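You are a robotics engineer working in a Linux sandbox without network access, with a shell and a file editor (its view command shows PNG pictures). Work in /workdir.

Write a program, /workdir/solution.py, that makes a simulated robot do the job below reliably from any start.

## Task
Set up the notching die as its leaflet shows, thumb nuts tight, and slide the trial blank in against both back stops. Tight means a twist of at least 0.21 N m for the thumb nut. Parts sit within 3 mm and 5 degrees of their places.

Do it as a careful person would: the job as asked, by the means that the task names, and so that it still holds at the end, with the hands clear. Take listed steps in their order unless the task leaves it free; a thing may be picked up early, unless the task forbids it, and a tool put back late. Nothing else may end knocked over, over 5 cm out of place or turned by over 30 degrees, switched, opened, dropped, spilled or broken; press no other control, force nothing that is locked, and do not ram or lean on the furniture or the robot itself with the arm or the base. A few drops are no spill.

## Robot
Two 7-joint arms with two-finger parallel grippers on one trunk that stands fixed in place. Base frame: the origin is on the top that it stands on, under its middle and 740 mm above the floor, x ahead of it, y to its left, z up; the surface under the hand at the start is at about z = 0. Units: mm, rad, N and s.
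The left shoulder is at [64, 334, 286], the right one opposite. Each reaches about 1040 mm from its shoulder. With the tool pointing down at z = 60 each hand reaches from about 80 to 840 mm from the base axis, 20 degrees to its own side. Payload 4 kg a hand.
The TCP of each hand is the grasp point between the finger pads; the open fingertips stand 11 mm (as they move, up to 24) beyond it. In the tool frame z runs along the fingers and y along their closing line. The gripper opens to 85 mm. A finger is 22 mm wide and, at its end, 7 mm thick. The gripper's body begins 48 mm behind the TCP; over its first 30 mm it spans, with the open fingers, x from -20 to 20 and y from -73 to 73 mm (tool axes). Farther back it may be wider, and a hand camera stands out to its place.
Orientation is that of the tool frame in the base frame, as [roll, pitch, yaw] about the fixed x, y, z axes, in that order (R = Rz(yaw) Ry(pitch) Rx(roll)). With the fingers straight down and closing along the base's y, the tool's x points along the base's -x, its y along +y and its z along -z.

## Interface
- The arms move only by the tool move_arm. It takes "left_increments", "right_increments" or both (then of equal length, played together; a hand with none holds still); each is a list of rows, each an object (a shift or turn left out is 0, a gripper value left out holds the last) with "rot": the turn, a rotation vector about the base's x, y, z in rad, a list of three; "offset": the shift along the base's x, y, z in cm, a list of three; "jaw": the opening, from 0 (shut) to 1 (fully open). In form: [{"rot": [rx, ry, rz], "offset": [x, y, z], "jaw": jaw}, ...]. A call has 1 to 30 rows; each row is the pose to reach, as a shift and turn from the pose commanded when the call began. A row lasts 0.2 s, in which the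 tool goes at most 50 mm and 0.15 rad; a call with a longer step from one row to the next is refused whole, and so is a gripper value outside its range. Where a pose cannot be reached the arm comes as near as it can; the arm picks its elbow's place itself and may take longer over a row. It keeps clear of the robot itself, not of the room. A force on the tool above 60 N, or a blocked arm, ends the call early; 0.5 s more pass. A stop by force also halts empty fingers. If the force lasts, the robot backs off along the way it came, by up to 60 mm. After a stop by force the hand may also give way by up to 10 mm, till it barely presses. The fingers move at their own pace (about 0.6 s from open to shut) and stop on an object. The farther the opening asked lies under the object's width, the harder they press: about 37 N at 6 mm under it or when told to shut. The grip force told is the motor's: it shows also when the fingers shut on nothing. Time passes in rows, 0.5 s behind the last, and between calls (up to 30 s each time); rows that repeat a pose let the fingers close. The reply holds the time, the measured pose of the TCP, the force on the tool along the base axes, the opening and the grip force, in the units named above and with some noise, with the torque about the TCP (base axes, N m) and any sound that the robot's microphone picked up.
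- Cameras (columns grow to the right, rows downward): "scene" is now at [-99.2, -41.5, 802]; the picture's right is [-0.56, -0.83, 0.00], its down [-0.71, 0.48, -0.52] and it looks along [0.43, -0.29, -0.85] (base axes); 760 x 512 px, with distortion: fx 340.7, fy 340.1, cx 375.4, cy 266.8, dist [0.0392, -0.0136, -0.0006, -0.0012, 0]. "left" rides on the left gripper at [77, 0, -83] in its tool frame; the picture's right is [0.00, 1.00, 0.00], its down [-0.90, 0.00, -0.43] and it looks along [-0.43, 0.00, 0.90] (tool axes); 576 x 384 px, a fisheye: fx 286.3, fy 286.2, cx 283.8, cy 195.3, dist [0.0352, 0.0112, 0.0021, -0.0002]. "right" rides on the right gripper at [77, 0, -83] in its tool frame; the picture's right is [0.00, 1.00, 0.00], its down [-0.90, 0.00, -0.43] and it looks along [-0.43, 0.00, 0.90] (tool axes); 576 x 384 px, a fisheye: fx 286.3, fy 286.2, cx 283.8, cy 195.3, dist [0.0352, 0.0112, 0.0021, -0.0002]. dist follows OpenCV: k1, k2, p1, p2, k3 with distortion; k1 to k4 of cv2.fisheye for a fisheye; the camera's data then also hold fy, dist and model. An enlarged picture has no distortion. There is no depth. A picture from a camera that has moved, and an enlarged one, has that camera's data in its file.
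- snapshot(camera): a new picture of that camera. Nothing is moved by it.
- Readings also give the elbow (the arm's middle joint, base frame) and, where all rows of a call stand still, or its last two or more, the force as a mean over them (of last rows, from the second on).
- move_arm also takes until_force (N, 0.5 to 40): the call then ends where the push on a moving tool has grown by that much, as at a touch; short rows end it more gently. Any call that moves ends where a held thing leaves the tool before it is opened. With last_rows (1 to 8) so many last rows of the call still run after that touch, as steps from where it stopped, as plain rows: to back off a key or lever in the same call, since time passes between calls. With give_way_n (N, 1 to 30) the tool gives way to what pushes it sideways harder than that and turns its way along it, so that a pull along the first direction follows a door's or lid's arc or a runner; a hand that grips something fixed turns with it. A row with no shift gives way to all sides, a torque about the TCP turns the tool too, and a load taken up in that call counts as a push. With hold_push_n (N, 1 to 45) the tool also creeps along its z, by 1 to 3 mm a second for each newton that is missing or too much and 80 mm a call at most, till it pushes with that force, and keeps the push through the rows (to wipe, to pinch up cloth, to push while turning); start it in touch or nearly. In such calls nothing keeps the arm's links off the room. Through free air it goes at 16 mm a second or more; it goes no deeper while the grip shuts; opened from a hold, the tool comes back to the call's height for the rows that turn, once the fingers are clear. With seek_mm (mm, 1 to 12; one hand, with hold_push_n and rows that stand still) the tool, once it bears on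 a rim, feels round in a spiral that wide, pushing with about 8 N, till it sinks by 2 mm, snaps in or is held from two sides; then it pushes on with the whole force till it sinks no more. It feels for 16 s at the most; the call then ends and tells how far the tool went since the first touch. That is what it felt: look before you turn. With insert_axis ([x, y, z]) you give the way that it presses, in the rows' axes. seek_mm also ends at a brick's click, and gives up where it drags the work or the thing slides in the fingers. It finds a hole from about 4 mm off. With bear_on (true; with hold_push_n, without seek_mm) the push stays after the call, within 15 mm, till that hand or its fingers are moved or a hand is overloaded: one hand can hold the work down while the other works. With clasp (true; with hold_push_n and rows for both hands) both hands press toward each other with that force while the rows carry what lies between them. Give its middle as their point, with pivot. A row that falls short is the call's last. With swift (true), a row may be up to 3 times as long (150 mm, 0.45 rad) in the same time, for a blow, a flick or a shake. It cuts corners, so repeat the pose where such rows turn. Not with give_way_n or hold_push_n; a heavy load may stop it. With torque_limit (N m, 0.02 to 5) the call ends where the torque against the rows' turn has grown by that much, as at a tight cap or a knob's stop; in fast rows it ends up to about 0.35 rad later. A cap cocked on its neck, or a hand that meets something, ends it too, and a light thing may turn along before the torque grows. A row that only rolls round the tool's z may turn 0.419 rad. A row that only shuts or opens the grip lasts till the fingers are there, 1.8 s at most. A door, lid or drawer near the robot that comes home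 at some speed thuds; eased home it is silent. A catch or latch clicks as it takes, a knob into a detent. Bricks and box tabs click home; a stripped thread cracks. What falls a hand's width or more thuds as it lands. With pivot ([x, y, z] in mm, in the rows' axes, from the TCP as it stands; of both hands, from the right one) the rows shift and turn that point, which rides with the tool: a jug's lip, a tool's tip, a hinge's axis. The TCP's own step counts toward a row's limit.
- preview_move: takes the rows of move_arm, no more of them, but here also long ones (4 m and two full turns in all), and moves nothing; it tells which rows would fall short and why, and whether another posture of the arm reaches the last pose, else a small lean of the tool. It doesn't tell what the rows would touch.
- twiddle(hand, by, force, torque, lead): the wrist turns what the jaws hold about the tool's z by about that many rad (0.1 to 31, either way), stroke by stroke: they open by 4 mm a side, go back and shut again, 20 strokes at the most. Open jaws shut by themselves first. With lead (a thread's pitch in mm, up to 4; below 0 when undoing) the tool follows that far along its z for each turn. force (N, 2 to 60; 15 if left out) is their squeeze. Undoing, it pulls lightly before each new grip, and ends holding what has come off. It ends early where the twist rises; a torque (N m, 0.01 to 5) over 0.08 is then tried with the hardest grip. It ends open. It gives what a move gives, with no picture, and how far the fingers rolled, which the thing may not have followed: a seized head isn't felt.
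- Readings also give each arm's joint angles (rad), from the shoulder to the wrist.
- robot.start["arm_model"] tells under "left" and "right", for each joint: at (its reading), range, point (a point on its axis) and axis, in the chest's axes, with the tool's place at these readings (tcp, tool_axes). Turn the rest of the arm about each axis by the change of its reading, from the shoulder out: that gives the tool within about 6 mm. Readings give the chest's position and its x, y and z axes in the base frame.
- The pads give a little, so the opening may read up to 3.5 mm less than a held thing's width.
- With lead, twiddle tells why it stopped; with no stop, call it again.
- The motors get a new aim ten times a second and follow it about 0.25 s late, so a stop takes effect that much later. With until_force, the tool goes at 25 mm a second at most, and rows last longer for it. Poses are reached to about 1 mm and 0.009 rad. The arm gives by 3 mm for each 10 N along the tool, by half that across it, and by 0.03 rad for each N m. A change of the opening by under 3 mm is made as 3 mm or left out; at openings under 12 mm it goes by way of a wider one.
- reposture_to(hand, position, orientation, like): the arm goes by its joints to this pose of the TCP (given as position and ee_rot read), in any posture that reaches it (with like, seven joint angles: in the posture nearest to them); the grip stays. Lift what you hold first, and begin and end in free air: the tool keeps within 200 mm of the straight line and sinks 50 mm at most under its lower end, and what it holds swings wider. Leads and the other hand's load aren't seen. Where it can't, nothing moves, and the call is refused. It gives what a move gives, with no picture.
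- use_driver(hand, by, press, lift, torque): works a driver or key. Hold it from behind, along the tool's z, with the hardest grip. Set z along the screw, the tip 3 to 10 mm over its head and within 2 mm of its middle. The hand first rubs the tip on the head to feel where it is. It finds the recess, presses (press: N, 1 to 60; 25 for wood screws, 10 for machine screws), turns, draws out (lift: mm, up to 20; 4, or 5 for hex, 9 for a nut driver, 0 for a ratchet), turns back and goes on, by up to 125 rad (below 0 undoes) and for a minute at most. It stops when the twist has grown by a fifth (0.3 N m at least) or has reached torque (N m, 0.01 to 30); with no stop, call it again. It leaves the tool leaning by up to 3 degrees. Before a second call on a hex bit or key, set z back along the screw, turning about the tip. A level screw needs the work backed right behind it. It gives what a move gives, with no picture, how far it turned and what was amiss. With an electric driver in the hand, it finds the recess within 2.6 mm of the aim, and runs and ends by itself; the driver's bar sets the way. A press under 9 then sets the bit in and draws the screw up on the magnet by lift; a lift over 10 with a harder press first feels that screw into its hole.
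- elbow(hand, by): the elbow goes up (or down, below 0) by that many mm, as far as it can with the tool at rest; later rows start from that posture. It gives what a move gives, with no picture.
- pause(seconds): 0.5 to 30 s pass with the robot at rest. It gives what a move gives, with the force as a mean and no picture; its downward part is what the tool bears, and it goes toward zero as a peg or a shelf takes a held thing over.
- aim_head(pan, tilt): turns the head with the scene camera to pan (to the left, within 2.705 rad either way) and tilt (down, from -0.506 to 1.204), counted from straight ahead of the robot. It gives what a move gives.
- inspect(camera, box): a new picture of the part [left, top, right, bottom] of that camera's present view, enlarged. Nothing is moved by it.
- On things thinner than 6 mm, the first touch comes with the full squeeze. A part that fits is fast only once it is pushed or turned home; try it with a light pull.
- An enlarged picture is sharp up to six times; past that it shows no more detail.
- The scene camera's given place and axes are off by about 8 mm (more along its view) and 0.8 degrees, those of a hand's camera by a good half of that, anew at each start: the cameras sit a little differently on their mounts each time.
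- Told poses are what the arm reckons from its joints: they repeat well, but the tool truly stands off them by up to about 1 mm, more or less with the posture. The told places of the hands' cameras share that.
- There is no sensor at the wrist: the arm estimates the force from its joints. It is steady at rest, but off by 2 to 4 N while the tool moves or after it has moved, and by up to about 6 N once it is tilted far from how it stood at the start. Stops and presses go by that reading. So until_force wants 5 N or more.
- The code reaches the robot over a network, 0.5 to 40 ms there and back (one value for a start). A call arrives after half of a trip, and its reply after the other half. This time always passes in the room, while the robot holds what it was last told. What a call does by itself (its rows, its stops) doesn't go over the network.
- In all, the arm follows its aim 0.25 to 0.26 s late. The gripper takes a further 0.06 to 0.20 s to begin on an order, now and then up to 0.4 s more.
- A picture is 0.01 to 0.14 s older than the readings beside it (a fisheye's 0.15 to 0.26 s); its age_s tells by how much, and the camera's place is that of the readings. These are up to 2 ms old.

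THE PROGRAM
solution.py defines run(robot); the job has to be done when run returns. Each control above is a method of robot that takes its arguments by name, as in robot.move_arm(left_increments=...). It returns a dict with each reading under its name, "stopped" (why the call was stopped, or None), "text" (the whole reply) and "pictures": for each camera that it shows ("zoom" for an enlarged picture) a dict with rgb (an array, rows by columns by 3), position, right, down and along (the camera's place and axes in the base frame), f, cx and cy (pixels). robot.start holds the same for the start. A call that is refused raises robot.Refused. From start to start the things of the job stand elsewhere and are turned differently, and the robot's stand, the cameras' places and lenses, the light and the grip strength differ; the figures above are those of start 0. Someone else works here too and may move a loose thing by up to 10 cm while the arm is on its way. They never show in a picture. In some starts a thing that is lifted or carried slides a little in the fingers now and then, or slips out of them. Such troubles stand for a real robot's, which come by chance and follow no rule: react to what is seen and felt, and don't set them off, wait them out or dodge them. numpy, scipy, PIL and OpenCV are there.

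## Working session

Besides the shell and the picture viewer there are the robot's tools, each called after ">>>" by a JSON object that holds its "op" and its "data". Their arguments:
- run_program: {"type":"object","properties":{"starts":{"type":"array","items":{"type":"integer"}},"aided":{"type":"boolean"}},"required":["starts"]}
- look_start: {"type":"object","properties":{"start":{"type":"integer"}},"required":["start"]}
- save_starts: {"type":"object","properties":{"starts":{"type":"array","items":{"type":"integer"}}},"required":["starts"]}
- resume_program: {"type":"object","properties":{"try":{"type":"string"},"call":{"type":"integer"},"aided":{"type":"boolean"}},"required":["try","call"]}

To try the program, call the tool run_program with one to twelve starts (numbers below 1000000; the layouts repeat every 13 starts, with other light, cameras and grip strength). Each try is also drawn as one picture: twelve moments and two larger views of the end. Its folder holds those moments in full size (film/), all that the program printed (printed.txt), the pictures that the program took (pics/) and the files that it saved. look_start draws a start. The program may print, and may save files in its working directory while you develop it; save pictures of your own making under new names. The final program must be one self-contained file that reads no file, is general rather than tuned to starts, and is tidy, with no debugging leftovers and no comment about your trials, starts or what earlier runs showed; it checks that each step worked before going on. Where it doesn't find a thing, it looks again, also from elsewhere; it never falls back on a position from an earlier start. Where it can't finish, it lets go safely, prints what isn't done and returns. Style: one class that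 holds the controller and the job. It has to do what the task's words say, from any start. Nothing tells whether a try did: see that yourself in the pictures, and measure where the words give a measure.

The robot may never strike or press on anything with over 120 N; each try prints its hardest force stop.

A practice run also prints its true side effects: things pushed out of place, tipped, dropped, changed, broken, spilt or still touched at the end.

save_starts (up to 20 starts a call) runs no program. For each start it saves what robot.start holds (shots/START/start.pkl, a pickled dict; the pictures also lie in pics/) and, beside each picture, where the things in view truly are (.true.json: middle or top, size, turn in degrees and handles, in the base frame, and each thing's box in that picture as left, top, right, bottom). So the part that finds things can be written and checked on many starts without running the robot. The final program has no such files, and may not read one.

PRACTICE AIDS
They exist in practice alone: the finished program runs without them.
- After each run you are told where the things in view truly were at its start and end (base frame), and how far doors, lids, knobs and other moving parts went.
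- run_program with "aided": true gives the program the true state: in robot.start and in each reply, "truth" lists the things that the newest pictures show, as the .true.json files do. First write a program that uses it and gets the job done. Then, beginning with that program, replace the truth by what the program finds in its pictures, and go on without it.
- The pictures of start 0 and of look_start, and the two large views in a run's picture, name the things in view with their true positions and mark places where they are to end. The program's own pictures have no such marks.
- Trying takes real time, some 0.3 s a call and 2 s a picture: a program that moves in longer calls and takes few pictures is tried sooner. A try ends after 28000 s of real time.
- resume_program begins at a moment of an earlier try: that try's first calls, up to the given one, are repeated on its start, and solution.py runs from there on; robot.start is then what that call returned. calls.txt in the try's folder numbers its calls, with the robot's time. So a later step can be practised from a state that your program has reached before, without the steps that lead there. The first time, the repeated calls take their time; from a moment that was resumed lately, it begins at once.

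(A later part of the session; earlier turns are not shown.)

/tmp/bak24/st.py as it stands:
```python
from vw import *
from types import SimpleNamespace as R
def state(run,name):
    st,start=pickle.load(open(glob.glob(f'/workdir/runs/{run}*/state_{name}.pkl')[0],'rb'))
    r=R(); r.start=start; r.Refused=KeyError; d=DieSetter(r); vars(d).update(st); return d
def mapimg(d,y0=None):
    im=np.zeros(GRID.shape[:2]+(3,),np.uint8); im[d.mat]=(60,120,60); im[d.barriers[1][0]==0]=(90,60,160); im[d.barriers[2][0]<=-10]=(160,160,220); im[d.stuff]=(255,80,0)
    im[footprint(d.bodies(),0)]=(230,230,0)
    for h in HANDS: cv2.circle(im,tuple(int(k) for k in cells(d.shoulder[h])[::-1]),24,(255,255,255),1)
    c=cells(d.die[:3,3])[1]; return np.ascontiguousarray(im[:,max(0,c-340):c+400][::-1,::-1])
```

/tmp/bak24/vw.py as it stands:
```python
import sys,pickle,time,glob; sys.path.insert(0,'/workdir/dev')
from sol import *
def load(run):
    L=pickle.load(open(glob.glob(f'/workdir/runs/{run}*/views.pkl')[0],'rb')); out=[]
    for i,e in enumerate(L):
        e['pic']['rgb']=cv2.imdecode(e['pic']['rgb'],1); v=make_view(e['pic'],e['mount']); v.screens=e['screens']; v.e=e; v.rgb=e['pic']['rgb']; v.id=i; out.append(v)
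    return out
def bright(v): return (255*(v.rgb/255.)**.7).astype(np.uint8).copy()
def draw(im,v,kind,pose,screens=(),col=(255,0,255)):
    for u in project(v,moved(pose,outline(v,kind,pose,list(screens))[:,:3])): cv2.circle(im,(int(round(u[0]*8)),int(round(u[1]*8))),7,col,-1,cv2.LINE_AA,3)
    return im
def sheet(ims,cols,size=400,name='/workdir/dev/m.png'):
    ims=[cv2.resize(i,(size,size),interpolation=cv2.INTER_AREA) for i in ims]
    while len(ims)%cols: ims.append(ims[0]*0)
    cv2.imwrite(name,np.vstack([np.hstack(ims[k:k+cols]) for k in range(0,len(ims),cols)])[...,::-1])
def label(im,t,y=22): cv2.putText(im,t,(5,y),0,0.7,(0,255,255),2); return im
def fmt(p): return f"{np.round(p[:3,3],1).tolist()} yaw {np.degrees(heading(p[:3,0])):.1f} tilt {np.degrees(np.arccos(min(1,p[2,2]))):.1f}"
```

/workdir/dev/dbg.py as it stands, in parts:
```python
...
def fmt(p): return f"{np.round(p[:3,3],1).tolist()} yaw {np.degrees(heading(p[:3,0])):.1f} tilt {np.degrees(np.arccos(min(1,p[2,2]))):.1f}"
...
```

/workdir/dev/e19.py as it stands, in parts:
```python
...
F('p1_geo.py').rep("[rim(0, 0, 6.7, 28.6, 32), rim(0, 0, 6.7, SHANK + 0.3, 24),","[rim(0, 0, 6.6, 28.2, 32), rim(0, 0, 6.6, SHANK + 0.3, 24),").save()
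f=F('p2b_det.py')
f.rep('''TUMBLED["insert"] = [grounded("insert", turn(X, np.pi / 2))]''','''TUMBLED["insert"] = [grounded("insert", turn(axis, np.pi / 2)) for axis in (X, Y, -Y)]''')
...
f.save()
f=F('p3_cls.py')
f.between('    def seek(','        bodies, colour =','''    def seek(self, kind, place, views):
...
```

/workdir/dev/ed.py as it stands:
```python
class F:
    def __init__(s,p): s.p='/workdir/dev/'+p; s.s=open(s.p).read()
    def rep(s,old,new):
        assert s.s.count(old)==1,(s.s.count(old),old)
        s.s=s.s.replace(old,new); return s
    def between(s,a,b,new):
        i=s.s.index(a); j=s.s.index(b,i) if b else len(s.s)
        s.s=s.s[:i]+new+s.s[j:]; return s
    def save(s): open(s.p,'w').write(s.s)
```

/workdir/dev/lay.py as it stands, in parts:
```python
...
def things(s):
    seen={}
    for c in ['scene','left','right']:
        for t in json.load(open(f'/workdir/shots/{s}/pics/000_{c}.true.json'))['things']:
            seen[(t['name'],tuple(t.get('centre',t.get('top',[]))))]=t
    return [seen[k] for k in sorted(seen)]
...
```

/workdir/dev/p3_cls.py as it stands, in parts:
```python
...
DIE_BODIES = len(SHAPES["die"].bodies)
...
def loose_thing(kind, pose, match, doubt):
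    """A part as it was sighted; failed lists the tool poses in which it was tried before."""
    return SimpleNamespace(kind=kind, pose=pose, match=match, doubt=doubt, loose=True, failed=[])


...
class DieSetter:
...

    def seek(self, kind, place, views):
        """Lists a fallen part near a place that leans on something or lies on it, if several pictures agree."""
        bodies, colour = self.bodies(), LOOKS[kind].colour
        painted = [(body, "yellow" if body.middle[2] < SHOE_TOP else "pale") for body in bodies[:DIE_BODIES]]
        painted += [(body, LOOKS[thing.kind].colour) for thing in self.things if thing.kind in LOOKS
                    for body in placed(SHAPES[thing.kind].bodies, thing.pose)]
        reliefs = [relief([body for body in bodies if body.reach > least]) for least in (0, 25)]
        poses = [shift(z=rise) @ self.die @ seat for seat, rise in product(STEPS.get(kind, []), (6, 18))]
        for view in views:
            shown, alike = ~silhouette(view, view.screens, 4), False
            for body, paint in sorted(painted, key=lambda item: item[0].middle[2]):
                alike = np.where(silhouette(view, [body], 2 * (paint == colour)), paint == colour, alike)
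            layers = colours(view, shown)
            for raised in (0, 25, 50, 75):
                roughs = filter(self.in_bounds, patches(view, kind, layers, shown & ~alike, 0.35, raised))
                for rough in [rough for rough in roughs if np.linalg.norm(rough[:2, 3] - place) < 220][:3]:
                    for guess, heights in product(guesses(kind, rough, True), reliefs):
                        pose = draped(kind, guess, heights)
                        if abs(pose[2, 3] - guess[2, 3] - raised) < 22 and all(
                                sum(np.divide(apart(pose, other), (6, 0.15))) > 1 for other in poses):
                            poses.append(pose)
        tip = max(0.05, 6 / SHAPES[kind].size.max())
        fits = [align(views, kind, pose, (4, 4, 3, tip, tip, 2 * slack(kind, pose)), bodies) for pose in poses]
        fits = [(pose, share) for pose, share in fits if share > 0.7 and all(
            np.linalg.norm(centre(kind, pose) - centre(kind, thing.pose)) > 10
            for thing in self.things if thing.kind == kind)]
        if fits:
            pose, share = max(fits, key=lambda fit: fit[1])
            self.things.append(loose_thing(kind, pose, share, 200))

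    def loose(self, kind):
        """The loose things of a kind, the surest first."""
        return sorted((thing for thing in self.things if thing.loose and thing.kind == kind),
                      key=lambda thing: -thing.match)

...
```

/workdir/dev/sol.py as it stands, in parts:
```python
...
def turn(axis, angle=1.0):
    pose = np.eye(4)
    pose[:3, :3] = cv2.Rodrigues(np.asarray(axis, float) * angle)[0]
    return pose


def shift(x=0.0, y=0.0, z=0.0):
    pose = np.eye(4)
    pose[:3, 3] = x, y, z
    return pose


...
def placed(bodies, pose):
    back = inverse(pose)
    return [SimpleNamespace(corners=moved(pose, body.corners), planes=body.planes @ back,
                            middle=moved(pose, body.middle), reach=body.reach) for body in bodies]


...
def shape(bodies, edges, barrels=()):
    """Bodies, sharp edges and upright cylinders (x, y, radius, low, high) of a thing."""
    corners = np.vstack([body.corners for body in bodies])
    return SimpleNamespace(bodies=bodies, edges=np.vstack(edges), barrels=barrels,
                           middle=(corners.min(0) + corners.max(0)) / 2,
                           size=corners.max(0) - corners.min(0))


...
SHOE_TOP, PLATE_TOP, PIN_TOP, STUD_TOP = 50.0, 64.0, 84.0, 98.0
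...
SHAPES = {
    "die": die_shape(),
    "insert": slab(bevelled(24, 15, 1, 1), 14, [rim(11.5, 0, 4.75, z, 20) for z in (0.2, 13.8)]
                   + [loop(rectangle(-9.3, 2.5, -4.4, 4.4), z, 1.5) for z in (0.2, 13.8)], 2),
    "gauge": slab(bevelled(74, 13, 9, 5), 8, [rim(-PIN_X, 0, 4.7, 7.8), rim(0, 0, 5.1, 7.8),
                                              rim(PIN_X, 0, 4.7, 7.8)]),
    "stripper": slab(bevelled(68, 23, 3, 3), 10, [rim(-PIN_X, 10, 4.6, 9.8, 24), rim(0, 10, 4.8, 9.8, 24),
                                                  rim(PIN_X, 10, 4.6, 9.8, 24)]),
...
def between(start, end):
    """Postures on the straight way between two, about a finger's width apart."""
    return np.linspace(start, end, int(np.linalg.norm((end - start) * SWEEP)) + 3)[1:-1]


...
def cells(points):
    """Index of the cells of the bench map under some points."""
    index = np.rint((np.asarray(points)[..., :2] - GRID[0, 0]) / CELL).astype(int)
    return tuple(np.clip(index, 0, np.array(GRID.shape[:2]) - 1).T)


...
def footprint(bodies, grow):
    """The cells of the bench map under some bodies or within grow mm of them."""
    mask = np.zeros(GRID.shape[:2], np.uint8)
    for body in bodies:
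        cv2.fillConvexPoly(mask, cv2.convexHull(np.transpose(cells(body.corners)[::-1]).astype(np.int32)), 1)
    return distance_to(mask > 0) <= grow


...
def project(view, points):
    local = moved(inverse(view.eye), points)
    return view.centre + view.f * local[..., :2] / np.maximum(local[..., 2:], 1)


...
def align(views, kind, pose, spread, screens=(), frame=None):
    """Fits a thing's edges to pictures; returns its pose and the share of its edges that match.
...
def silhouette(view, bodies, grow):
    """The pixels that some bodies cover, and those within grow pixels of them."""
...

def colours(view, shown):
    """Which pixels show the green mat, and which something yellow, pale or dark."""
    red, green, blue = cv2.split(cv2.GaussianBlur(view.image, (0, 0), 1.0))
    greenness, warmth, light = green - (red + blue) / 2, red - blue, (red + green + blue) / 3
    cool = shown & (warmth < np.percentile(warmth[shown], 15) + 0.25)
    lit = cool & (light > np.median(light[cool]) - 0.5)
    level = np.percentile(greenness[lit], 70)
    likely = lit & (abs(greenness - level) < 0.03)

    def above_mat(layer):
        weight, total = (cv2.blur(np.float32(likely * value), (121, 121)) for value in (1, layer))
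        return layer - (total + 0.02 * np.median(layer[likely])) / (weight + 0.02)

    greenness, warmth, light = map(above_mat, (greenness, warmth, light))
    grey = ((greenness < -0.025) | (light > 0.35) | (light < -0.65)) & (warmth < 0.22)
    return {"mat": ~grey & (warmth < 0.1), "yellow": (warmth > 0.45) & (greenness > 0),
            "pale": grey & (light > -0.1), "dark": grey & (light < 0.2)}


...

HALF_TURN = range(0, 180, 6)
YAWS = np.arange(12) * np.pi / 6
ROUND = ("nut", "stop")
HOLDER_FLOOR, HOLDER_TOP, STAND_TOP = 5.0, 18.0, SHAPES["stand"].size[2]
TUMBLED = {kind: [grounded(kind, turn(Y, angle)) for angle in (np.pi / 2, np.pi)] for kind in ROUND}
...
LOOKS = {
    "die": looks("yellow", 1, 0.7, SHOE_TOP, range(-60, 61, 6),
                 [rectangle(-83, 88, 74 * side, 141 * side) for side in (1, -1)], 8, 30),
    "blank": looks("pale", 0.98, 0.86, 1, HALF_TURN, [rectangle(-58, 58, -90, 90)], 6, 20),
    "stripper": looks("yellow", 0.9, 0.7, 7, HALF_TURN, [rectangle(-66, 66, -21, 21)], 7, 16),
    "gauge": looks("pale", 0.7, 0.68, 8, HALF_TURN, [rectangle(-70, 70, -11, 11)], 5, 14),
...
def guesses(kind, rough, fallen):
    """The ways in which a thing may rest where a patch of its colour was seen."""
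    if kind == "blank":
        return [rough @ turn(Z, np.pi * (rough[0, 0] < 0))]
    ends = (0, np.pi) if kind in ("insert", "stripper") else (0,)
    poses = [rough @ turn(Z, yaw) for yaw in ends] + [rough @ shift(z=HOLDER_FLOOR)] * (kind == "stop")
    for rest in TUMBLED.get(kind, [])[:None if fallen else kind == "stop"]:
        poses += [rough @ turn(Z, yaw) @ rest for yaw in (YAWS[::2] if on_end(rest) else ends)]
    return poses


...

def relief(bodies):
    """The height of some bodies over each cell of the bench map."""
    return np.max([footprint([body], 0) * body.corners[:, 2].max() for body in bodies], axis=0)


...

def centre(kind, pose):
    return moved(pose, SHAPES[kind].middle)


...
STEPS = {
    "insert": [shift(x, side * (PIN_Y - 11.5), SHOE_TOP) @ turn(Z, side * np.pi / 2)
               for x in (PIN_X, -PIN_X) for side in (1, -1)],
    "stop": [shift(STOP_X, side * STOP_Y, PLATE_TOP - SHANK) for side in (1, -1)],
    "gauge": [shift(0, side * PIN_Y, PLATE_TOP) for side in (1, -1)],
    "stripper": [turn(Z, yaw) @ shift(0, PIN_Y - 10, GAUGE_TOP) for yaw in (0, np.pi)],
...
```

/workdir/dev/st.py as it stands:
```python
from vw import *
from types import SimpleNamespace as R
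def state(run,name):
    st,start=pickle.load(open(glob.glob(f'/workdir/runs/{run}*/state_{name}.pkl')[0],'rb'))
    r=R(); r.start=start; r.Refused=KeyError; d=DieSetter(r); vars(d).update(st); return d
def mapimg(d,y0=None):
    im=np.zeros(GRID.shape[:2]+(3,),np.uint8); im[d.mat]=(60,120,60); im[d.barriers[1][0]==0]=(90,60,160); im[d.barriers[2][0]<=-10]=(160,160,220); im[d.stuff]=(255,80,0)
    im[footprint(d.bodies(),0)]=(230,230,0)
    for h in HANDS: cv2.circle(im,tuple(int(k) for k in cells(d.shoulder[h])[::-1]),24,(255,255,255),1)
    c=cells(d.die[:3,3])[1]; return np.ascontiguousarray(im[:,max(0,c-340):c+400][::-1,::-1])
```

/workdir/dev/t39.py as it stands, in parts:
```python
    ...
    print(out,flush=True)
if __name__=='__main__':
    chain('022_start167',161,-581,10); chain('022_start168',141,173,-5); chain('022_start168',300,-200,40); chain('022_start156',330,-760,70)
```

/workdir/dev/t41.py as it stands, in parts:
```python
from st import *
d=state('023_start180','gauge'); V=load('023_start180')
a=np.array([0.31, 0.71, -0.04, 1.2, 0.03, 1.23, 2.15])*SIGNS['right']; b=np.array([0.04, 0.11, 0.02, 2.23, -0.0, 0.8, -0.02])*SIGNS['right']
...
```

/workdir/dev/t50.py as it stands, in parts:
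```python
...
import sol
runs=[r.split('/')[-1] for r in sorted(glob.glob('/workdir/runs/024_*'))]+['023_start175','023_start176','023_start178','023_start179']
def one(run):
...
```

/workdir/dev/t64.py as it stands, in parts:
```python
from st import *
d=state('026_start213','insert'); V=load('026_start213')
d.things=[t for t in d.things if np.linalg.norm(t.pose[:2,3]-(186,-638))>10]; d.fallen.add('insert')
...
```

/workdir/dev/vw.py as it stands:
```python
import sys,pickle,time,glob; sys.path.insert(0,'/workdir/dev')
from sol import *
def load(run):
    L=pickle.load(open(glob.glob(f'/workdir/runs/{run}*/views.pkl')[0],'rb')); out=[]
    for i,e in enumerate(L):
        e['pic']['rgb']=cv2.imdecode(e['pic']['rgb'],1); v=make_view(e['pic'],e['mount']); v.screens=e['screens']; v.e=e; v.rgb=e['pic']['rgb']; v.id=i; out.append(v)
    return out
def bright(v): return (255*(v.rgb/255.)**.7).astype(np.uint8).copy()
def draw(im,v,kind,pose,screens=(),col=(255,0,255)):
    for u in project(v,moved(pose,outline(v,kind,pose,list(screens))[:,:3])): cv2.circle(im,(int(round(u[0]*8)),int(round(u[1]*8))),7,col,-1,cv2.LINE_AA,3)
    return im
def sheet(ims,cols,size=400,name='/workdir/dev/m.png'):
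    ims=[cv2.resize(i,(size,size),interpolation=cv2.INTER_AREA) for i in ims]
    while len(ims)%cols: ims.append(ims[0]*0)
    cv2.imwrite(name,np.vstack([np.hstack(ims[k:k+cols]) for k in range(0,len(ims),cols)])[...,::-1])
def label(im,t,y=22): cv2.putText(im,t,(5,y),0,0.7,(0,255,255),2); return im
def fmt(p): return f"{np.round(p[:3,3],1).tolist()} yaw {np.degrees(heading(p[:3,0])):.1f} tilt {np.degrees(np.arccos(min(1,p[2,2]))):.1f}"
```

```bash
cd /workdir/dev; cat > proto.py <<'E'
from st import *
VOXEL=3.0
def evidence(views, layers, place):
    """For each cell of the space over a place, how far the pictures' layers speak for a thing there."""
    axes = [np.arange(low, high, VOXEL) for low, high in ((place[0]-240,place[0]+240),(place[1]-240,place[1]+240),(0,150))]
    points = np.stack(np.meshgrid(*axes, indexing="ij"), -1)
    votes = sum(cv2.remap(np.float32(layer), np.float32(project(view, points.reshape(len(points), -1, 3))), None, cv2.INTER_LINEAR)
                for view, layer in zip(views, layers))
    return points, votes.reshape(points.shape[:3]) / len(views)

def resting_poses(kind, points, votes, heights, count=8):
    form, random = SHAPES[kind], np.random.default_rng(0)
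    unit = random.uniform(-1, 1, (48, 3))
    probes = np.vstack([0.4 * form.size * unit, (form.size / 2 + 6) * unit / abs(unit).max(1, keepdims=True)])
    hull = form.edges[::len(form.edges) // 40 + 1, :3] - form.middle
    hull = np.vstack([hull, hull * (0.5, 0.5, 1)])
    likely = points[ndimage.uniform_filter(votes, 3) > 0.55]
    if not len(likely): return []
    N=6000
    rests = Rotation.from_matrix([rest[:3, :3] for rest in [np.eye(4)] + TUMBLED.get(kind, [])])
    spins = Rotation.from_euler("z", random.uniform(-np.pi, np.pi, (N,1))) * rests[random.integers(len(rests), size=N)]
    spots = likely[random.integers(len(likely), size=N)]
    reach = form.size.max() / 2
    for scale in 0.72 ** np.arange(9):
        spins = Rotation.from_rotvec(random.normal(size=(N, 3)) * scale * min(0.4, 25 / reach)) * spins
        spots = spots + random.normal(size=(N, 3)) * scale * reach / 3
        axes = spins.as_matrix().transpose(0, 2, 1)
        under = spots[:, None] + hull @ axes
        spots[:, 2] += (heights[cells(under)].T - under[..., 2]).max(1)
        index = (spots[:, None] + probes @ axes - points[0, 0, 0]) / VOXEL
        inside, around = ndimage.map_coordinates(votes, index.T, order=1, mode="nearest").reshape(2, 48, N).mean(1)
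        score = inside - 0.7*around
        # the best of each neighbourhood
        order = score.argsort()[::-1]
        key = np.c_[spots[order, :2] // 20, abs(axes[order, :, 2]).argmax(1)]
        best = order[np.sort(np.unique(key, axis=0, return_index=True)[1])]
        keep = np.r_[np.repeat(best[:40], 100), np.repeat(order[:100], 20)]
        keep=np.resize(keep,N)
        last=[(shift(*spots[k]) @ turn(spins[int(k)].as_rotvec()) @ shift(*-form.middle),score[k],inside[k]) for k in best[:count]]
        spins, spots = spins[keep], spots[keep]
    return last

def seek(d,kind,place,views):
    bodies, colour = d.bodies(), LOOKS[kind].colour
    painted = [(body, "yellow" if body.middle[2] < SHOE_TOP else "pale") for body in bodies[:DIE_BODIES]]
    painted += [(body, LOOKS[thing.kind].colour) for thing in d.things if thing.kind in LOOKS for body in placed(SHAPES[thing.kind].bodies, thing.pose)]
    layers=[]
    for view in views:
        shown, alike = ~silhouette(view, view.screens, 4), False
        for body, paint in sorted(painted, key=lambda item: item[0].middle[2]):
            alike = np.where(silhouette(view, [body], 2 * (paint == colour)), paint == colour, alike)
        layers.append(np.where(colours(view, shown)[colour], ~alike, -1) * shown)
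    heights=relief([b for b in bodies if b.reach>25])
    points,votes=evidence(views,layers,place)
    votes[points[...,2]<heights[cells(points)].T]=-1
    out=[]
    for pose,sc,ins in resting_poses(kind,points,votes,heights):
        m=SHAPES[kind].middle
        for p in (pose,pose@shift(*m)@turn(X if kind in ROUND else Z,np.pi)@shift(*-m)):
            tip=max(0.05,6/SHAPES[kind].size.max())
            q,s=align(views,kind,p,(4,4,3,tip,tip,tip),bodies); out.append((s,sc,ins,q,p))
    return sorted(out,key=lambda o:-o[0]),layers
def scene(run,i):
    V=load(run); d=state(run,'insert'); e=V[i].e; d.die=e['die']
    d.things=[loose_thing(k,p,1,100) for k,p in e['things']]; return d,V
if __name__=='__main__':
    ims=[]
    for run,i,kind,place in (('026_start213',15,'insert',(382,-452)),('023_start176',79,'gauge',(336,-423)),('023_start180',80,'gauge',(332,-323)),('026_start219',77,'stripper',(359,-359)),('022_start168',47,'stop',(316,-25))):
        d,V=scene(run,i); t0=time.time(); out,layers=seek(d,kind,np.array(place),V[i:i+3]); print(run,kind,round(time.time()-t0,1))
        for s,sc,ins,q,p in out[:4]: print(f'   {s:.2f} {sc:.2f} {ins:.2f}',fmt(q),'from',fmt(p))
        for v,l in zip(V[i:i+2],layers):
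            if out:
                im=draw(bright(v),v,kind,out[0][3]); u=project(v,centre(kind,out[0][3])).astype(int).clip(130,im.shape[0]-130); ims.append(im[u[1]-130:u[1]+130,u[0]-130:u[0]+130])
    sheet(ims,5,260)
E
python3 proto.py
```

```text
026_start213 insert 3.0
   0.61 0.75 0.14 [380.8, -435.3, 71.1] yaw 45.0 tilt 71.9 from [385.3, -434.6, 73.3] yaw 47.4 tilt 74.7
   0.60 0.73 0.13 [372.5, -423.9, 78.7] yaw 150.7 tilt 108.8 from [379.4, -421.8, 79.7] yaw 146.8 tilt 113.1
   0.60 0.75 0.14 [381.1, -435.0, 70.6] yaw -134.8 tilt 71.9 from [385.3, -434.6, 73.3] yaw -132.6 tilt 74.7
   0.60 0.73 0.13 [372.9, -424.1, 80.0] yaw -29.3 tilt 109.2 from [379.4, -421.8, 79.7] yaw -33.2 tilt 113.1
023_start176 gauge 3.6
   0.58 0.94 0.74 [547.2, -503.6, 9.9] yaw 82.4 tilt 33.3 from [541.9, -502.0, 13.7] yaw 78.8 tilt 31.8
   0.58 0.94 0.74 [547.2, -503.6, 9.9] yaw -97.6 tilt 33.3 from [541.9, -502.0, 13.7] yaw -101.2 tilt 31.8
   0.56 0.95 0.76 [545.9, -507.3, 11.6] yaw 82.3 tilt 33.8 from [542.3, -500.9, 14.3] yaw 78.1 tilt 32.6
   0.56 0.95 0.76 [545.9, -507.3, 11.6] yaw -97.7 tilt 33.8 from [542.3, -500.9, 14.3] yaw -101.9 tilt 32.6
023_start180 gauge 3.2
   0.21 0.99 0.87 [424.8, -374.8, 61.5] yaw 91.3 tilt 31.9 from [435.8, -378.6, 66.0] yaw 87.2 tilt 32.2
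   0.21 0.99 0.87 [424.8, -374.8, 61.5] yaw -88.7 tilt 31.9 from [435.8, -378.6, 66.0] yaw -92.8 tilt 32.2
   0.18 1.01 0.95 [427.1, -381.8, 63.5] yaw 89.8 tilt 70.0 from [433.3, -385.5, 68.2] yaw 87.3 tilt 68.0
   0.18 1.01 0.95 [427.1, -381.8, 63.5] yaw -90.2 tilt 70.0 from [433.3, -385.5, 68.2] yaw -92.7 tilt 68.0
026_start219 stripper 3.6
   1.00 1.10 0.79 [389.4, -350.8, 69.3] yaw 7.1 tilt 12.6 from [402.5, -349.9, 71.2] yaw 6.8 tilt 9.3
   1.00 1.06 0.78 [389.4, -350.8, 69.3] yaw 7.1 tilt 12.7 from [400.0, -351.2, 70.2] yaw 5.3 tilt 8.3
   0.69 1.10 0.79 [389.4, -350.9, 69.7] yaw -172.9 tilt 12.1 from [402.5, -349.9, 71.2] yaw -173.2 tilt 9.3
   0.69 1.06 0.78 [389.5, -350.9, 69.7] yaw -172.8 tilt 11.9 from [400.0, -351.2, 70.2] yaw -174.7 tilt 8.3
022_start168 stop 2.2
   0.93 1.16 0.75 [303.5, -30.5, 16.1] yaw -173.6 tilt 111.2 from [303.6, -22.4, 21.7] yaw -178.6 tilt 131.9
   0.92 1.16 0.75 [303.6, -30.5, 15.9] yaw -173.6 tilt 110.9 from [303.8, -22.4, 21.6] yaw -179.5 tilt 131.6
   0.90 1.17 0.73 [303.6, -30.5, 16.2] yaw -172.2 tilt 111.5 from [303.1, -22.8, 20.8] yaw -177.4 tilt 129.4
   0.90 1.11 0.71 [304.9, -29.8, 18.9] yaw 65.0 tilt 117.0 from [303.6, -22.7, 21.7] yaw 75.8 tilt 132.1
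```

View /workdir/dev/m.png

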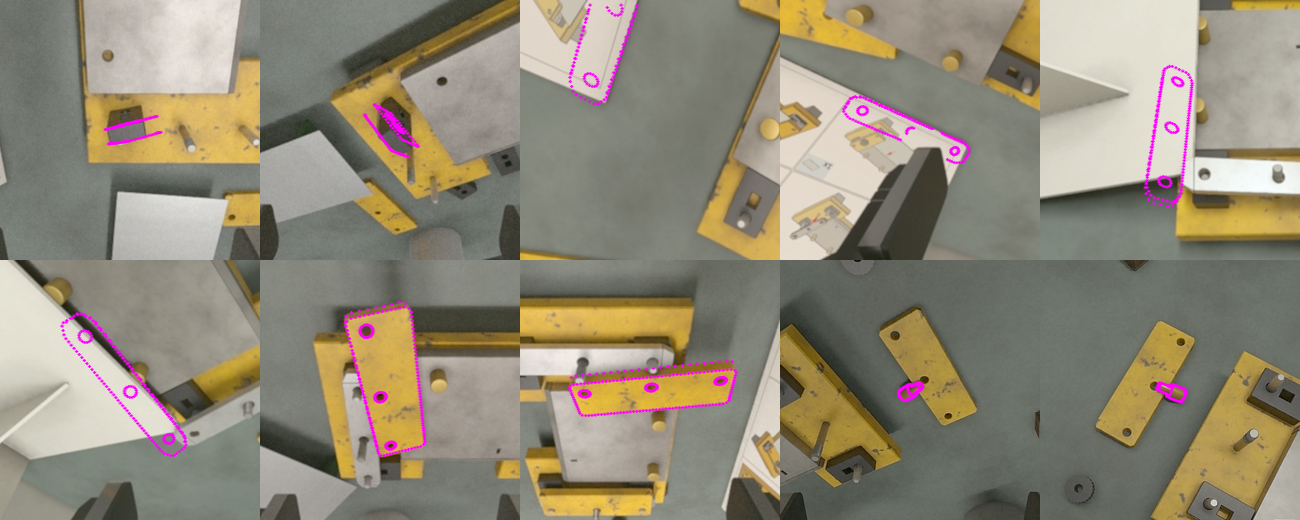

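```bash
cd /workdir/dev; cat > t65.py <<'E'
from proto import *
ims=[]
for run,i,kind,place,z in (('026_start213',15,'insert',(382,-452),70),('023_start176',79,'gauge',(336,-423),80),('023_start180',80,'gauge',(332,-323),80)):
    d,V=scene(run,i); out,layers=seek(d,kind,np.array(place),V[i:i+3])
    for v,l in zip(V[i:i+3],layers):
        u=project(v,np.r_[place,z]).astype(int).clip(130,l.shape[0]-130); s=np.s_[u[1]-130:u[1]+130,u[0]-130:u[0]+130]
        ims+=[bright(v)[s],np.dstack([(l[s]*127+128).astype(np.uint8)]*3)]
sheet(ims,6,220)
E
python3 t65.py
```

```text
(no output)
```

View /workdir/dev/m.png

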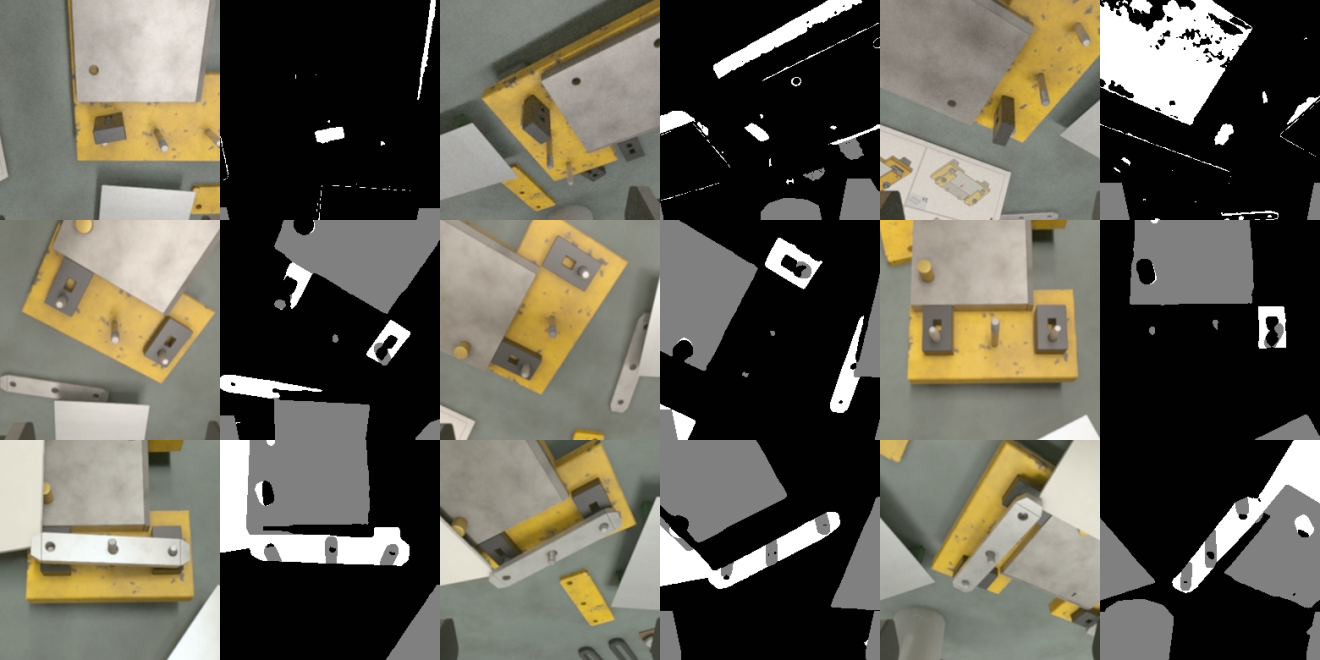

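```bash
cd /workdir/dev; cat > t66.py <<'E'
from proto import *
import inspect,sol
src=inspect.getsource(sol.colours).replace('    grey = ','    return greenness,warmth,light\n    grey = '); exec(src.replace('def colours','def raw'))
d,V=scene('026_start213',15); ims=[]
for v in V[15:18]:
    g,w,l=raw(v,~silhouette(v,v.screens,4)); u=project(v,np.r_[382,-432,70]).astype(int).clip(90,l.shape[0]-90); s=np.s_[u[1]-90:u[1]+90,u[0]-90:u[0]+90]
    cm=lambda a,lo,hi:cv2.applyColorMap((255*((a[s]-lo)/(hi-lo)).clip(0,1)).astype(np.uint8),cv2.COLORMAP_TURBO)[...,::-1]
    ims+=[bright(v)[s],cm(g,-.2,.3),cm(w,0,1.6),cm(l,-1,1)]
sheet(ims,4,230)
E
python3 t66.py
```

```text
(no output)
```

View /workdir/dev/m.png

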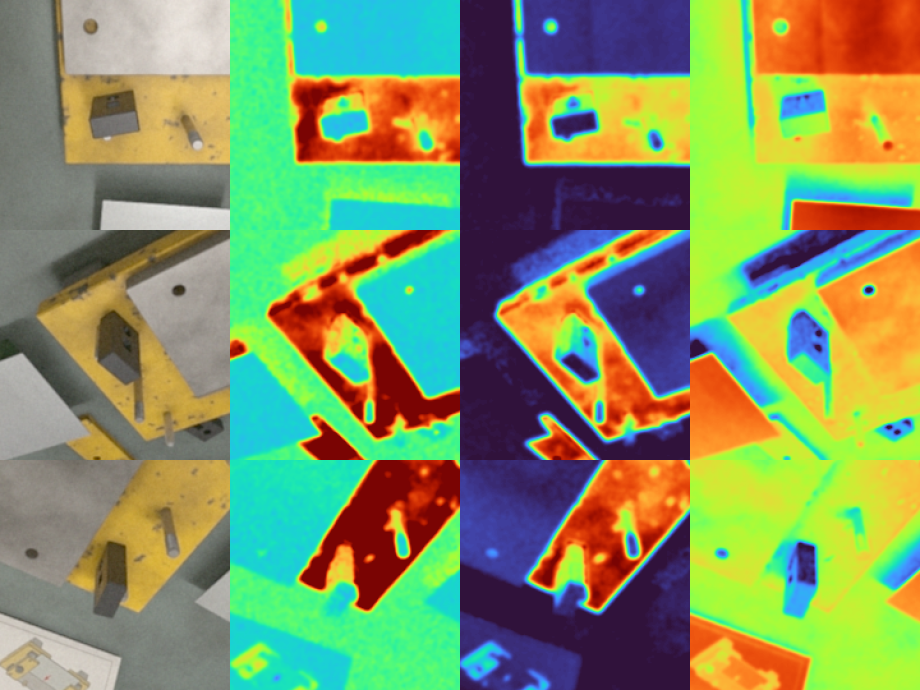

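```bash
cd /workdir/dev; cat > e20.py <<'E'
from ed import F
f=F('p2b_det.py')
f.rep('''    """Which pixels show the green mat, and which something yellow, pale or dark."""''','''    """Which pixels show the green mat, and which something yellow, pale, dark, or dim with a warm sheen."""''')
f.rep('''"pale": grey & (light > -0.1), "dark": grey & (light < 0.2)}''','''"pale": grey & (light > -0.1), "dark": grey & (light < 0.2), "dim": (warmth > 0.2) & (light < -0.2)}''')
f.rep('''    poses = [rough @ turn(Z, yaw) for yaw in ends] +''','''    poses = [rough @ turn(Z, yaw) for yaw in ends] +''')
f.between('def relief(','def centre(','''def oddities(view, kind, painted):
    """A layer that is 1 where a picture has a part's colour, unless a known body explains it (0), and else -1."""
    shown, colour, alike = ~silhouette(view, view.screens, 4), LOOKS[kind].colour, False
    for body, paint in sorted(painted, key=lambda item: item[0].middle[2]):
        alike = np.where(silhouette(view, [body], 2 * (paint == colour)), paint == colour, alike)
    layers = colours(view, shown)
    return np.float32(np.where(layers[colour] | layers["dim"] & (colour == "dark"), ~alike, -1) * shown)


def fallen_poses(kind, points, votes, heights, count=6000):
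    """Poses in which a part, lying anyhow on a map of heights, best fills the points in space that votes are for."""
    form, random, reach = SHAPES[kind], np.random.default_rng(0), SHAPES[kind].size.max() / 2
    spread = random.uniform(-1, 1, (48, 3))
    probes = np.vstack([0.4 * form.size * spread, (form.size / 2 + 6) * spread / abs(spread).max(1, keepdims=True)])
    skin = np.vstack([(form.edges[::len(form.edges) // 40 + 1, :3] - form.middle) * (k, k, 1) for k in (1, 0.5)])
    likely = points[ndimage.uniform_filter(votes, 3) > 0.3]
    if not len(likely):
        return []
    rests = Rotation.from_matrix([rest[:3, :3] for rest in [np.eye(4)] + TUMBLED.get(kind, [])])
    spins = Rotation.from_rotvec(np.outer(random.uniform(-np.pi, np.pi, count), Z))
    spins, spots = spins * rests[random.integers(len(rests), size=count)], random.choice(likely, count)
    for scale in 0.72 ** np.arange(9):
        spins = Rotation.from_rotvec(random.normal(0, scale * min(0.4, 25 / reach), (count, 3))) * spins
        spots, axes = random.normal(spots, scale * reach / 3), spins.as_matrix().transpose(0, 2, 1)
        under = spots[:, None] + skin @ axes
        spots[:, 2] += (heights[cells(under)].T - under[..., 2]).max(1)
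        index = (spots[:, None] + probes @ axes - points[0, 0, 0]) / VOXEL
        inside, around = ndimage.map_coordinates(votes, index.T, order=1, mode="nearest").reshape(2, 48, -1).mean(1)
        ranking = (0.7 * around - inside).argsort()
        families = np.c_[spots[ranking, :2] // 20, abs(axes[ranking, :, 2]).argmax(1)]
        best = np.resize(ranking[np.sort(np.unique(families, axis=0, return_index=True)[1])[:60]], count)
        spins, spots = spins[best], spots[best]
    either_end = np.eye(4), turn(X if kind in ROUND else Z, np.pi)
    return [shift(*spot) @ turn(spin) @ end @ shift(*-form.middle)
            for spot, spin in zip(spots[:12], spins.as_rotvec()) for end in either_end]


''')
f.rep('''HALF_TURN = range(0, 180, 6)
''','''HALF_TURN = range(0, 180, 6)
VOXEL = 3.0
''')
f.save()
f=F('p3_cls.py')
f.between('    def seek(','    def loose(','''    def seek(self, kind, place, views):
        """Lists a fallen part near a place that leans on something or lies on it, if several pictures agree."""
        bodies = self.bodies()
        painted = [(body, "yellow" if body.middle[2] < SHOE_TOP else "pale") for body in bodies[:DIE_BODIES]]
        painted += [(body, LOOKS[thing.kind].colour) for thing in self.things if thing.kind in LOOKS
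                    for body in placed(SHAPES[thing.kind].bodies, thing.pose)]
        points = np.moveaxis(np.mgrid[-240:240:VOXEL, -240:240:VOXEL, 0:150:VOXEL], 0, -1) + (*place, 0)
        votes = np.mean([cv2.remap(oddities(view, kind, painted), np.float32(project(view, layer)), None, 1)
                         for view in views for layer in [points.reshape(len(points), -1, 3)]], axis=0)
        heights = np.max([footprint([body], 0) * body.corners[:, 2].max() for body in bodies if body.reach > 25], 0)
        free = (points[..., 2] >= heights[cells(points)].T) & ~self.barred[cells(points)].T
        poses = fallen_poses(kind, points, np.where(free, votes.reshape(free.shape), -1), heights)
        poses += [shift(z=rise) @ self.die @ seat for seat, rise in product(STEPS.get(kind, []), (6, 18))]
        tip = max(0.05, 6 / SHAPES[kind].size.max())
        fits = [align(views, kind, pose, (4, 4, 3, tip, tip, tip), bodies) for pose in poses]
        fits = [(pose, share) for pose, share in fits if share > 0.7 and all(
            np.linalg.norm(centre(kind, pose) - centre(kind, thing.pose)) > 10
            for thing in self.things if thing.kind == kind)]
        if fits:
            pose, share = max(fits, key=lambda fit: fit[1])
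            self.things.append(loose_thing(kind, pose, share, 200))

''')
f.save()
E
python3 e20.py; python3 build.py dbg.py; cat > t67.py <<'E'
from st import *
import sol
def scene(run,i):
    V=load(run); d=state(run,'insert'); e=V[i].e; d.die=e['die']
    d.things=[loose_thing(k,p,1,100) for k,p in e['things']]; return d,V
FITS=[]
_al=sol.align
def al(*a,**k):
    r=_al(*a,**k); FITS.append((r[1],r[0],a[2])); return r
sol.align=al
def crop(v,kind,p,h=110):
    im=draw(bright(v),v,kind,p); u=project(v,centre(kind,p)).astype(int).clip(h,im.shape[0]-h); return im[u[1]-h:u[1]+h,u[0]-h:u[0]+h]
if __name__=='__main__':
    ims=[]
    for run,i,kind,place in (('026_start213',15,'insert',(382,-452)),('023_start176',79,'gauge',(336,-423)),('023_start180',80,'gauge',(332,-323)),('026_start219',77,'stripper',(359,-359)),('022_start168',47,'stop',(316,-25))):
        d,V=scene(run,i); t0=time.time(); FITS.clear(); d.seek(kind,np.array(place),V[i:i+3]); print(run,kind,round(time.time()-t0,1))
        out=sorted(FITS,key=lambda f:-f[0])
        for s,q,p in out[:3]: print(f'   {s:.2f}',fmt(q),'from',fmt(p))
        ims+=[crop(v,kind,out[0][1]) for v in V[i:i+2]]
    sheet(ims,5,260)
E
python3 t67.py
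```

```text
2459 lines
026_start213 insert 5.0
   0.59 [377.2, -438.3, 67.5] yaw 15.6 tilt 63.5 from [381.2, -428.5, 66.6] yaw 10.0 tilt 62.2
   0.58 [376.6, -444.3, 67.5] yaw 16.2 tilt 47.8 from [374.8, -437.5, 68.0] yaw 13.2 tilt 46.1
   0.57 [377.0, -438.2, 67.1] yaw -165.0 tilt 63.6 from [381.2, -428.5, 66.6] yaw -170.0 tilt 62.2
023_start176 gauge 5.3
   0.99 [333.9, -634.6, 66.7] yaw 0.9 tilt 0.5 from [332.7, -636.8, 70.0] yaw 0.3 tilt 0.0
   0.73 [329.1, -627.8, 78.6] yaw -0.4 tilt 2.7 from [332.7, -636.8, 82.0] yaw 0.3 tilt 0.0
   0.59 [591.5, -439.8, 15.4] yaw -176.6 tilt 86.7 from [589.5, -444.0, 14.7] yaw -175.2 tilt 84.9
023_start180 gauge 5.7
   0.99 [331.5, -323.4, 76.8] yaw 0.3 tilt 8.6 from [331.5, -322.8, 82.0] yaw 0.2 tilt 0.0
   0.99 [331.5, -323.3, 76.6] yaw 0.3 tilt 8.7 from [331.5, -322.8, 70.0] yaw 0.2 tilt 0.0
   0.51 [328.7, -531.8, 82.5] yaw -0.1 tilt 1.4 from [332.2, -535.8, 82.0] yaw 0.2 tilt 0.0
026_start219 stripper 6.3
   1.00 [389.4, -350.7, 69.4] yaw 7.0 tilt 12.7 from [400.0, -349.4, 69.5] yaw -1.5 tilt 9.0
   0.98 [332.5, -525.6, 74.2] yaw -179.1 tilt 1.0 from [331.6, -527.1, 90.0] yaw -180.0 tilt 0.0
   0.70 [388.4, -352.2, 64.5] yaw 7.4 tilt 2.6 from [393.8, -361.5, 67.5] yaw 16.5 tilt 10.3
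022_start168 stop 3.8
   0.93 [303.8, -30.4, 16.0] yaw -172.8 tilt 110.9 from [305.8, -22.0, 21.4] yaw -173.9 tilt 130.9
   0.93 [303.6, -30.6, 15.7] yaw -27.4 tilt 110.0 from [304.2, -24.6, 19.1] yaw -35.5 tilt 118.0
   0.91 [303.7, -30.5, 15.9] yaw -171.3 tilt 110.8 from [304.1, -22.6, 20.9] yaw -175.6 tilt 129.6
```

View /workdir/dev/m.png

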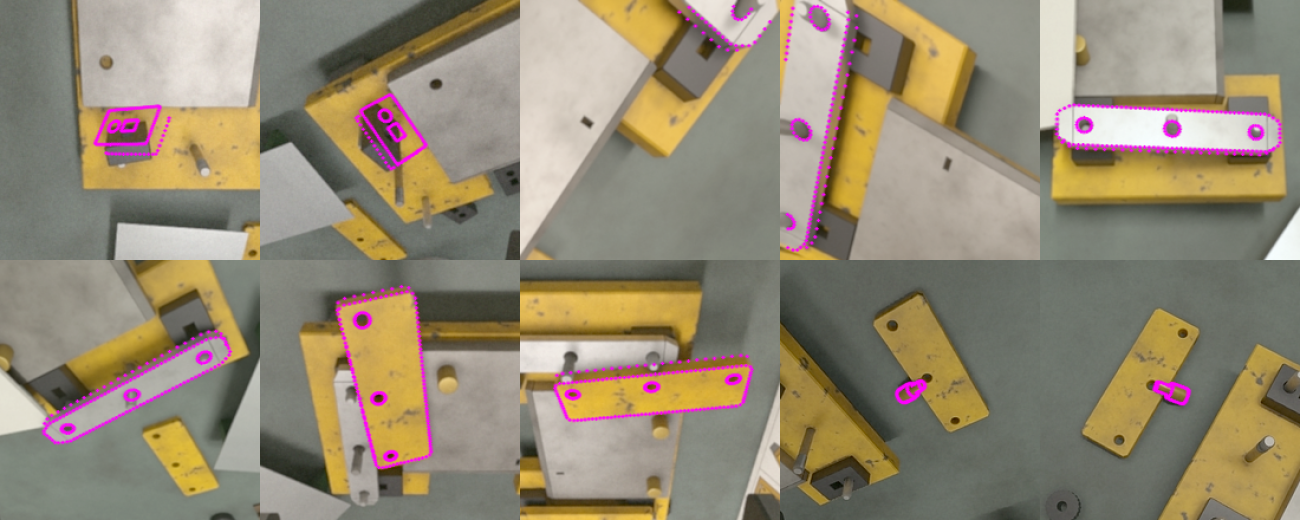

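```bash
cd /workdir/dev; cat > t68.py <<'E'
from t67 import *
d,V=scene('026_start213',15); d.seek('insert',np.array((382,-452)),V[15:18])
for s,q,p in FITS[:24:2]: print(f'   {s:.2f}',centre('insert',p).round(),p[2,:3].round(2),'->',centre('insert',q).round(),q[2,:3].round(2))
ims=[]
for rest in TUMBLED['insert'][1:]:
    p=shift(377,-437,50)@turn(Z,np.radians(17+90))@rest
    q,s=_al(V[15:18],'insert',p,(4,4,3,.12,.12,.12),d.bodies()); print(s,centre('insert',q).round(),q[2,:3].round(2))
    ims+=[crop(v,'insert',q,70) for v in V[15:18]]
sheet(ims,6,220)
E
python3 t68.py
```

```text
   0.43 [ 389. -435.   74.] [-1.    0.07  0.07] -> [ 394. -441.   72.] [-1.   -0.01  0.07]
   0.47 [ 380. -439.   73.] [-1.    0.03  0.09] -> [ 377. -444.   72.] [-1.   -0.05  0.01]
   0.49 [ 385. -440.   74.] [-0.99 -0.08 -0.08] -> [ 381. -433.   75.] [-1.   -0.01  0.01]
   0.52 [ 380. -440.   74.] [-0.99  0.08  0.13] -> [ 377. -445.   72.] [-1.    0.03  0.02]
   0.57 [ 385. -434.   70.] [ 0.61 -0.64  0.47] -> [ 381. -443.   70.] [ 0.62 -0.64  0.44]
   0.57 [ 382. -437.   71.] [-0.7   0.02  0.71] -> [ 382. -447.   72.] [-0.74  0.06  0.67]
   0.58 [ 380. -438.   73.] [-0.69  0.21  0.69] -> [ 382. -445.   72.] [-0.7   0.24  0.67]
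   0.55 [ 383. -440.   72.] [-0.69  0.17  0.7 ] -> [ 382. -446.   72.] [-0.73  0.13  0.67]
   0.53 [ 380. -434.   73.] [-0.45  0.87 -0.2 ] -> [ 380. -436.   75.] [-0.41  0.89 -0.17]
   0.42 [ 385. -440.   75.] [-0.57  0.62 -0.54] -> [ 386. -440.   74.] [-0.6   0.59 -0.54]
   0.56 [ 380. -440.   74.] [-0.65  0.32  0.69] -> [ 382. -445.   73.] [-0.7   0.25  0.67]
   0.54 [ 380. -440.   76.] [-0.66  0.71 -0.25] -> [ 382. -436.   76.] [-0.58  0.81 -0.13]Traceback (most recent call last):
  File "/workdir/dev/t68.py", line 7, in <module>
    q,s=_al(V[15:18],'insert',p,(4,4,3,.12,.12,.12),d.bodies()); print(s,centre('insert',q).round(),q[2,:3].round(2))
        ^^^
NameError: name '_al' is not defined. Did you mean: 'al'?
```

View /workdir/dev/m.png

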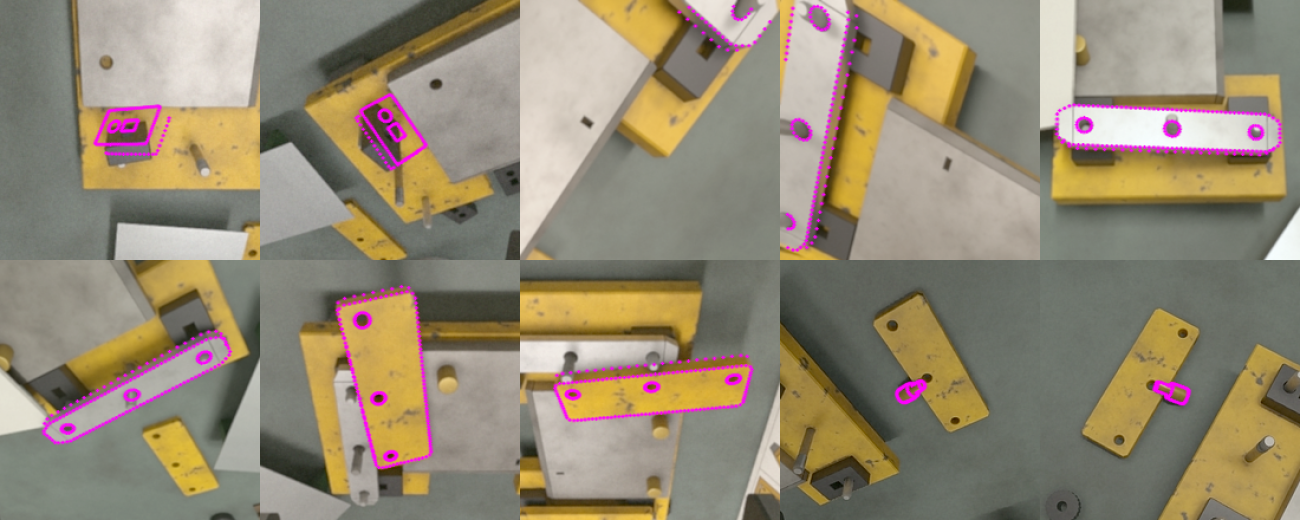

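```bash
cd /workdir/dev; cat > t68.py <<'E'
from t67 import *
d,V=scene('026_start213',15); d.seek('insert',np.array((382,-452)),V[15:18])
ims=[]
for s,q,p in FITS[:8]: print(f'   {s:.2f}',centre('insert',p).round(),p[:3,2].round(2),'->',centre('insert',q).round(),q[:3,2].round(2))
ims+=[crop(v,'insert',FITS[2][2],70) for v in V[15:18]]+[crop(v,'insert',FITS[6][1],70) for v in V[15:18]]
for rest in TUMBLED['insert'][1:]:
    p=shift(379,-437,50)@turn(Z,np.radians(17+90))@rest
    q,s=align(V[15:18],'insert',p,(4,4,3,.12,.12,.2),d.bodies()); print(s,centre('insert',q).round(),q[:3,2].round(2))
    ims+=[crop(v,'insert',q,70) for v in V[15:18]]
sheet(ims,6,220)
E
python3 t68.py
```

```text
   0.43 [ 389. -435.   74.] [0.99 0.13 0.07] -> [ 394. -441.   72.] [0.99 0.14 0.07]
   0.48 [ 389. -435.   74.] [0.99 0.13 0.07] -> [ 394. -443.   74.] [0.99 0.12 0.07]
   0.47 [ 380. -439.   73.] [0.86 0.5  0.09] -> [ 377. -444.   72.] [0.95 0.31 0.01]
   0.48 [ 380. -439.   73.] [0.86 0.5  0.09] -> [ 377. -443.   73.] [0.93 0.36 0.04]
   0.49 [ 385. -440.   74.] [ 0.98 -0.18 -0.08] -> [ 381. -433.   75.] [ 0.95 -0.3   0.01]
   0.47 [ 385. -440.   74.] [ 0.98 -0.18 -0.08] -> [ 389. -441.   73.] [ 0.94 -0.32 -0.09]
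   0.52 [ 380. -440.   74.] [0.85 0.52 0.13] -> [ 377. -445.   72.] [0.96 0.28 0.02]
   0.51 [ 380. -440.   74.] [0.85 0.52 0.13] -> [ 376. -445.   71.] [0.84 0.53 0.12]
0.9068493150684932 [ 383. -436.   73.] [-0.19  0.98 -0.02]
0.8163265306122449 [ 383. -436.   72.] [ 0.19 -0.98  0.03]
```

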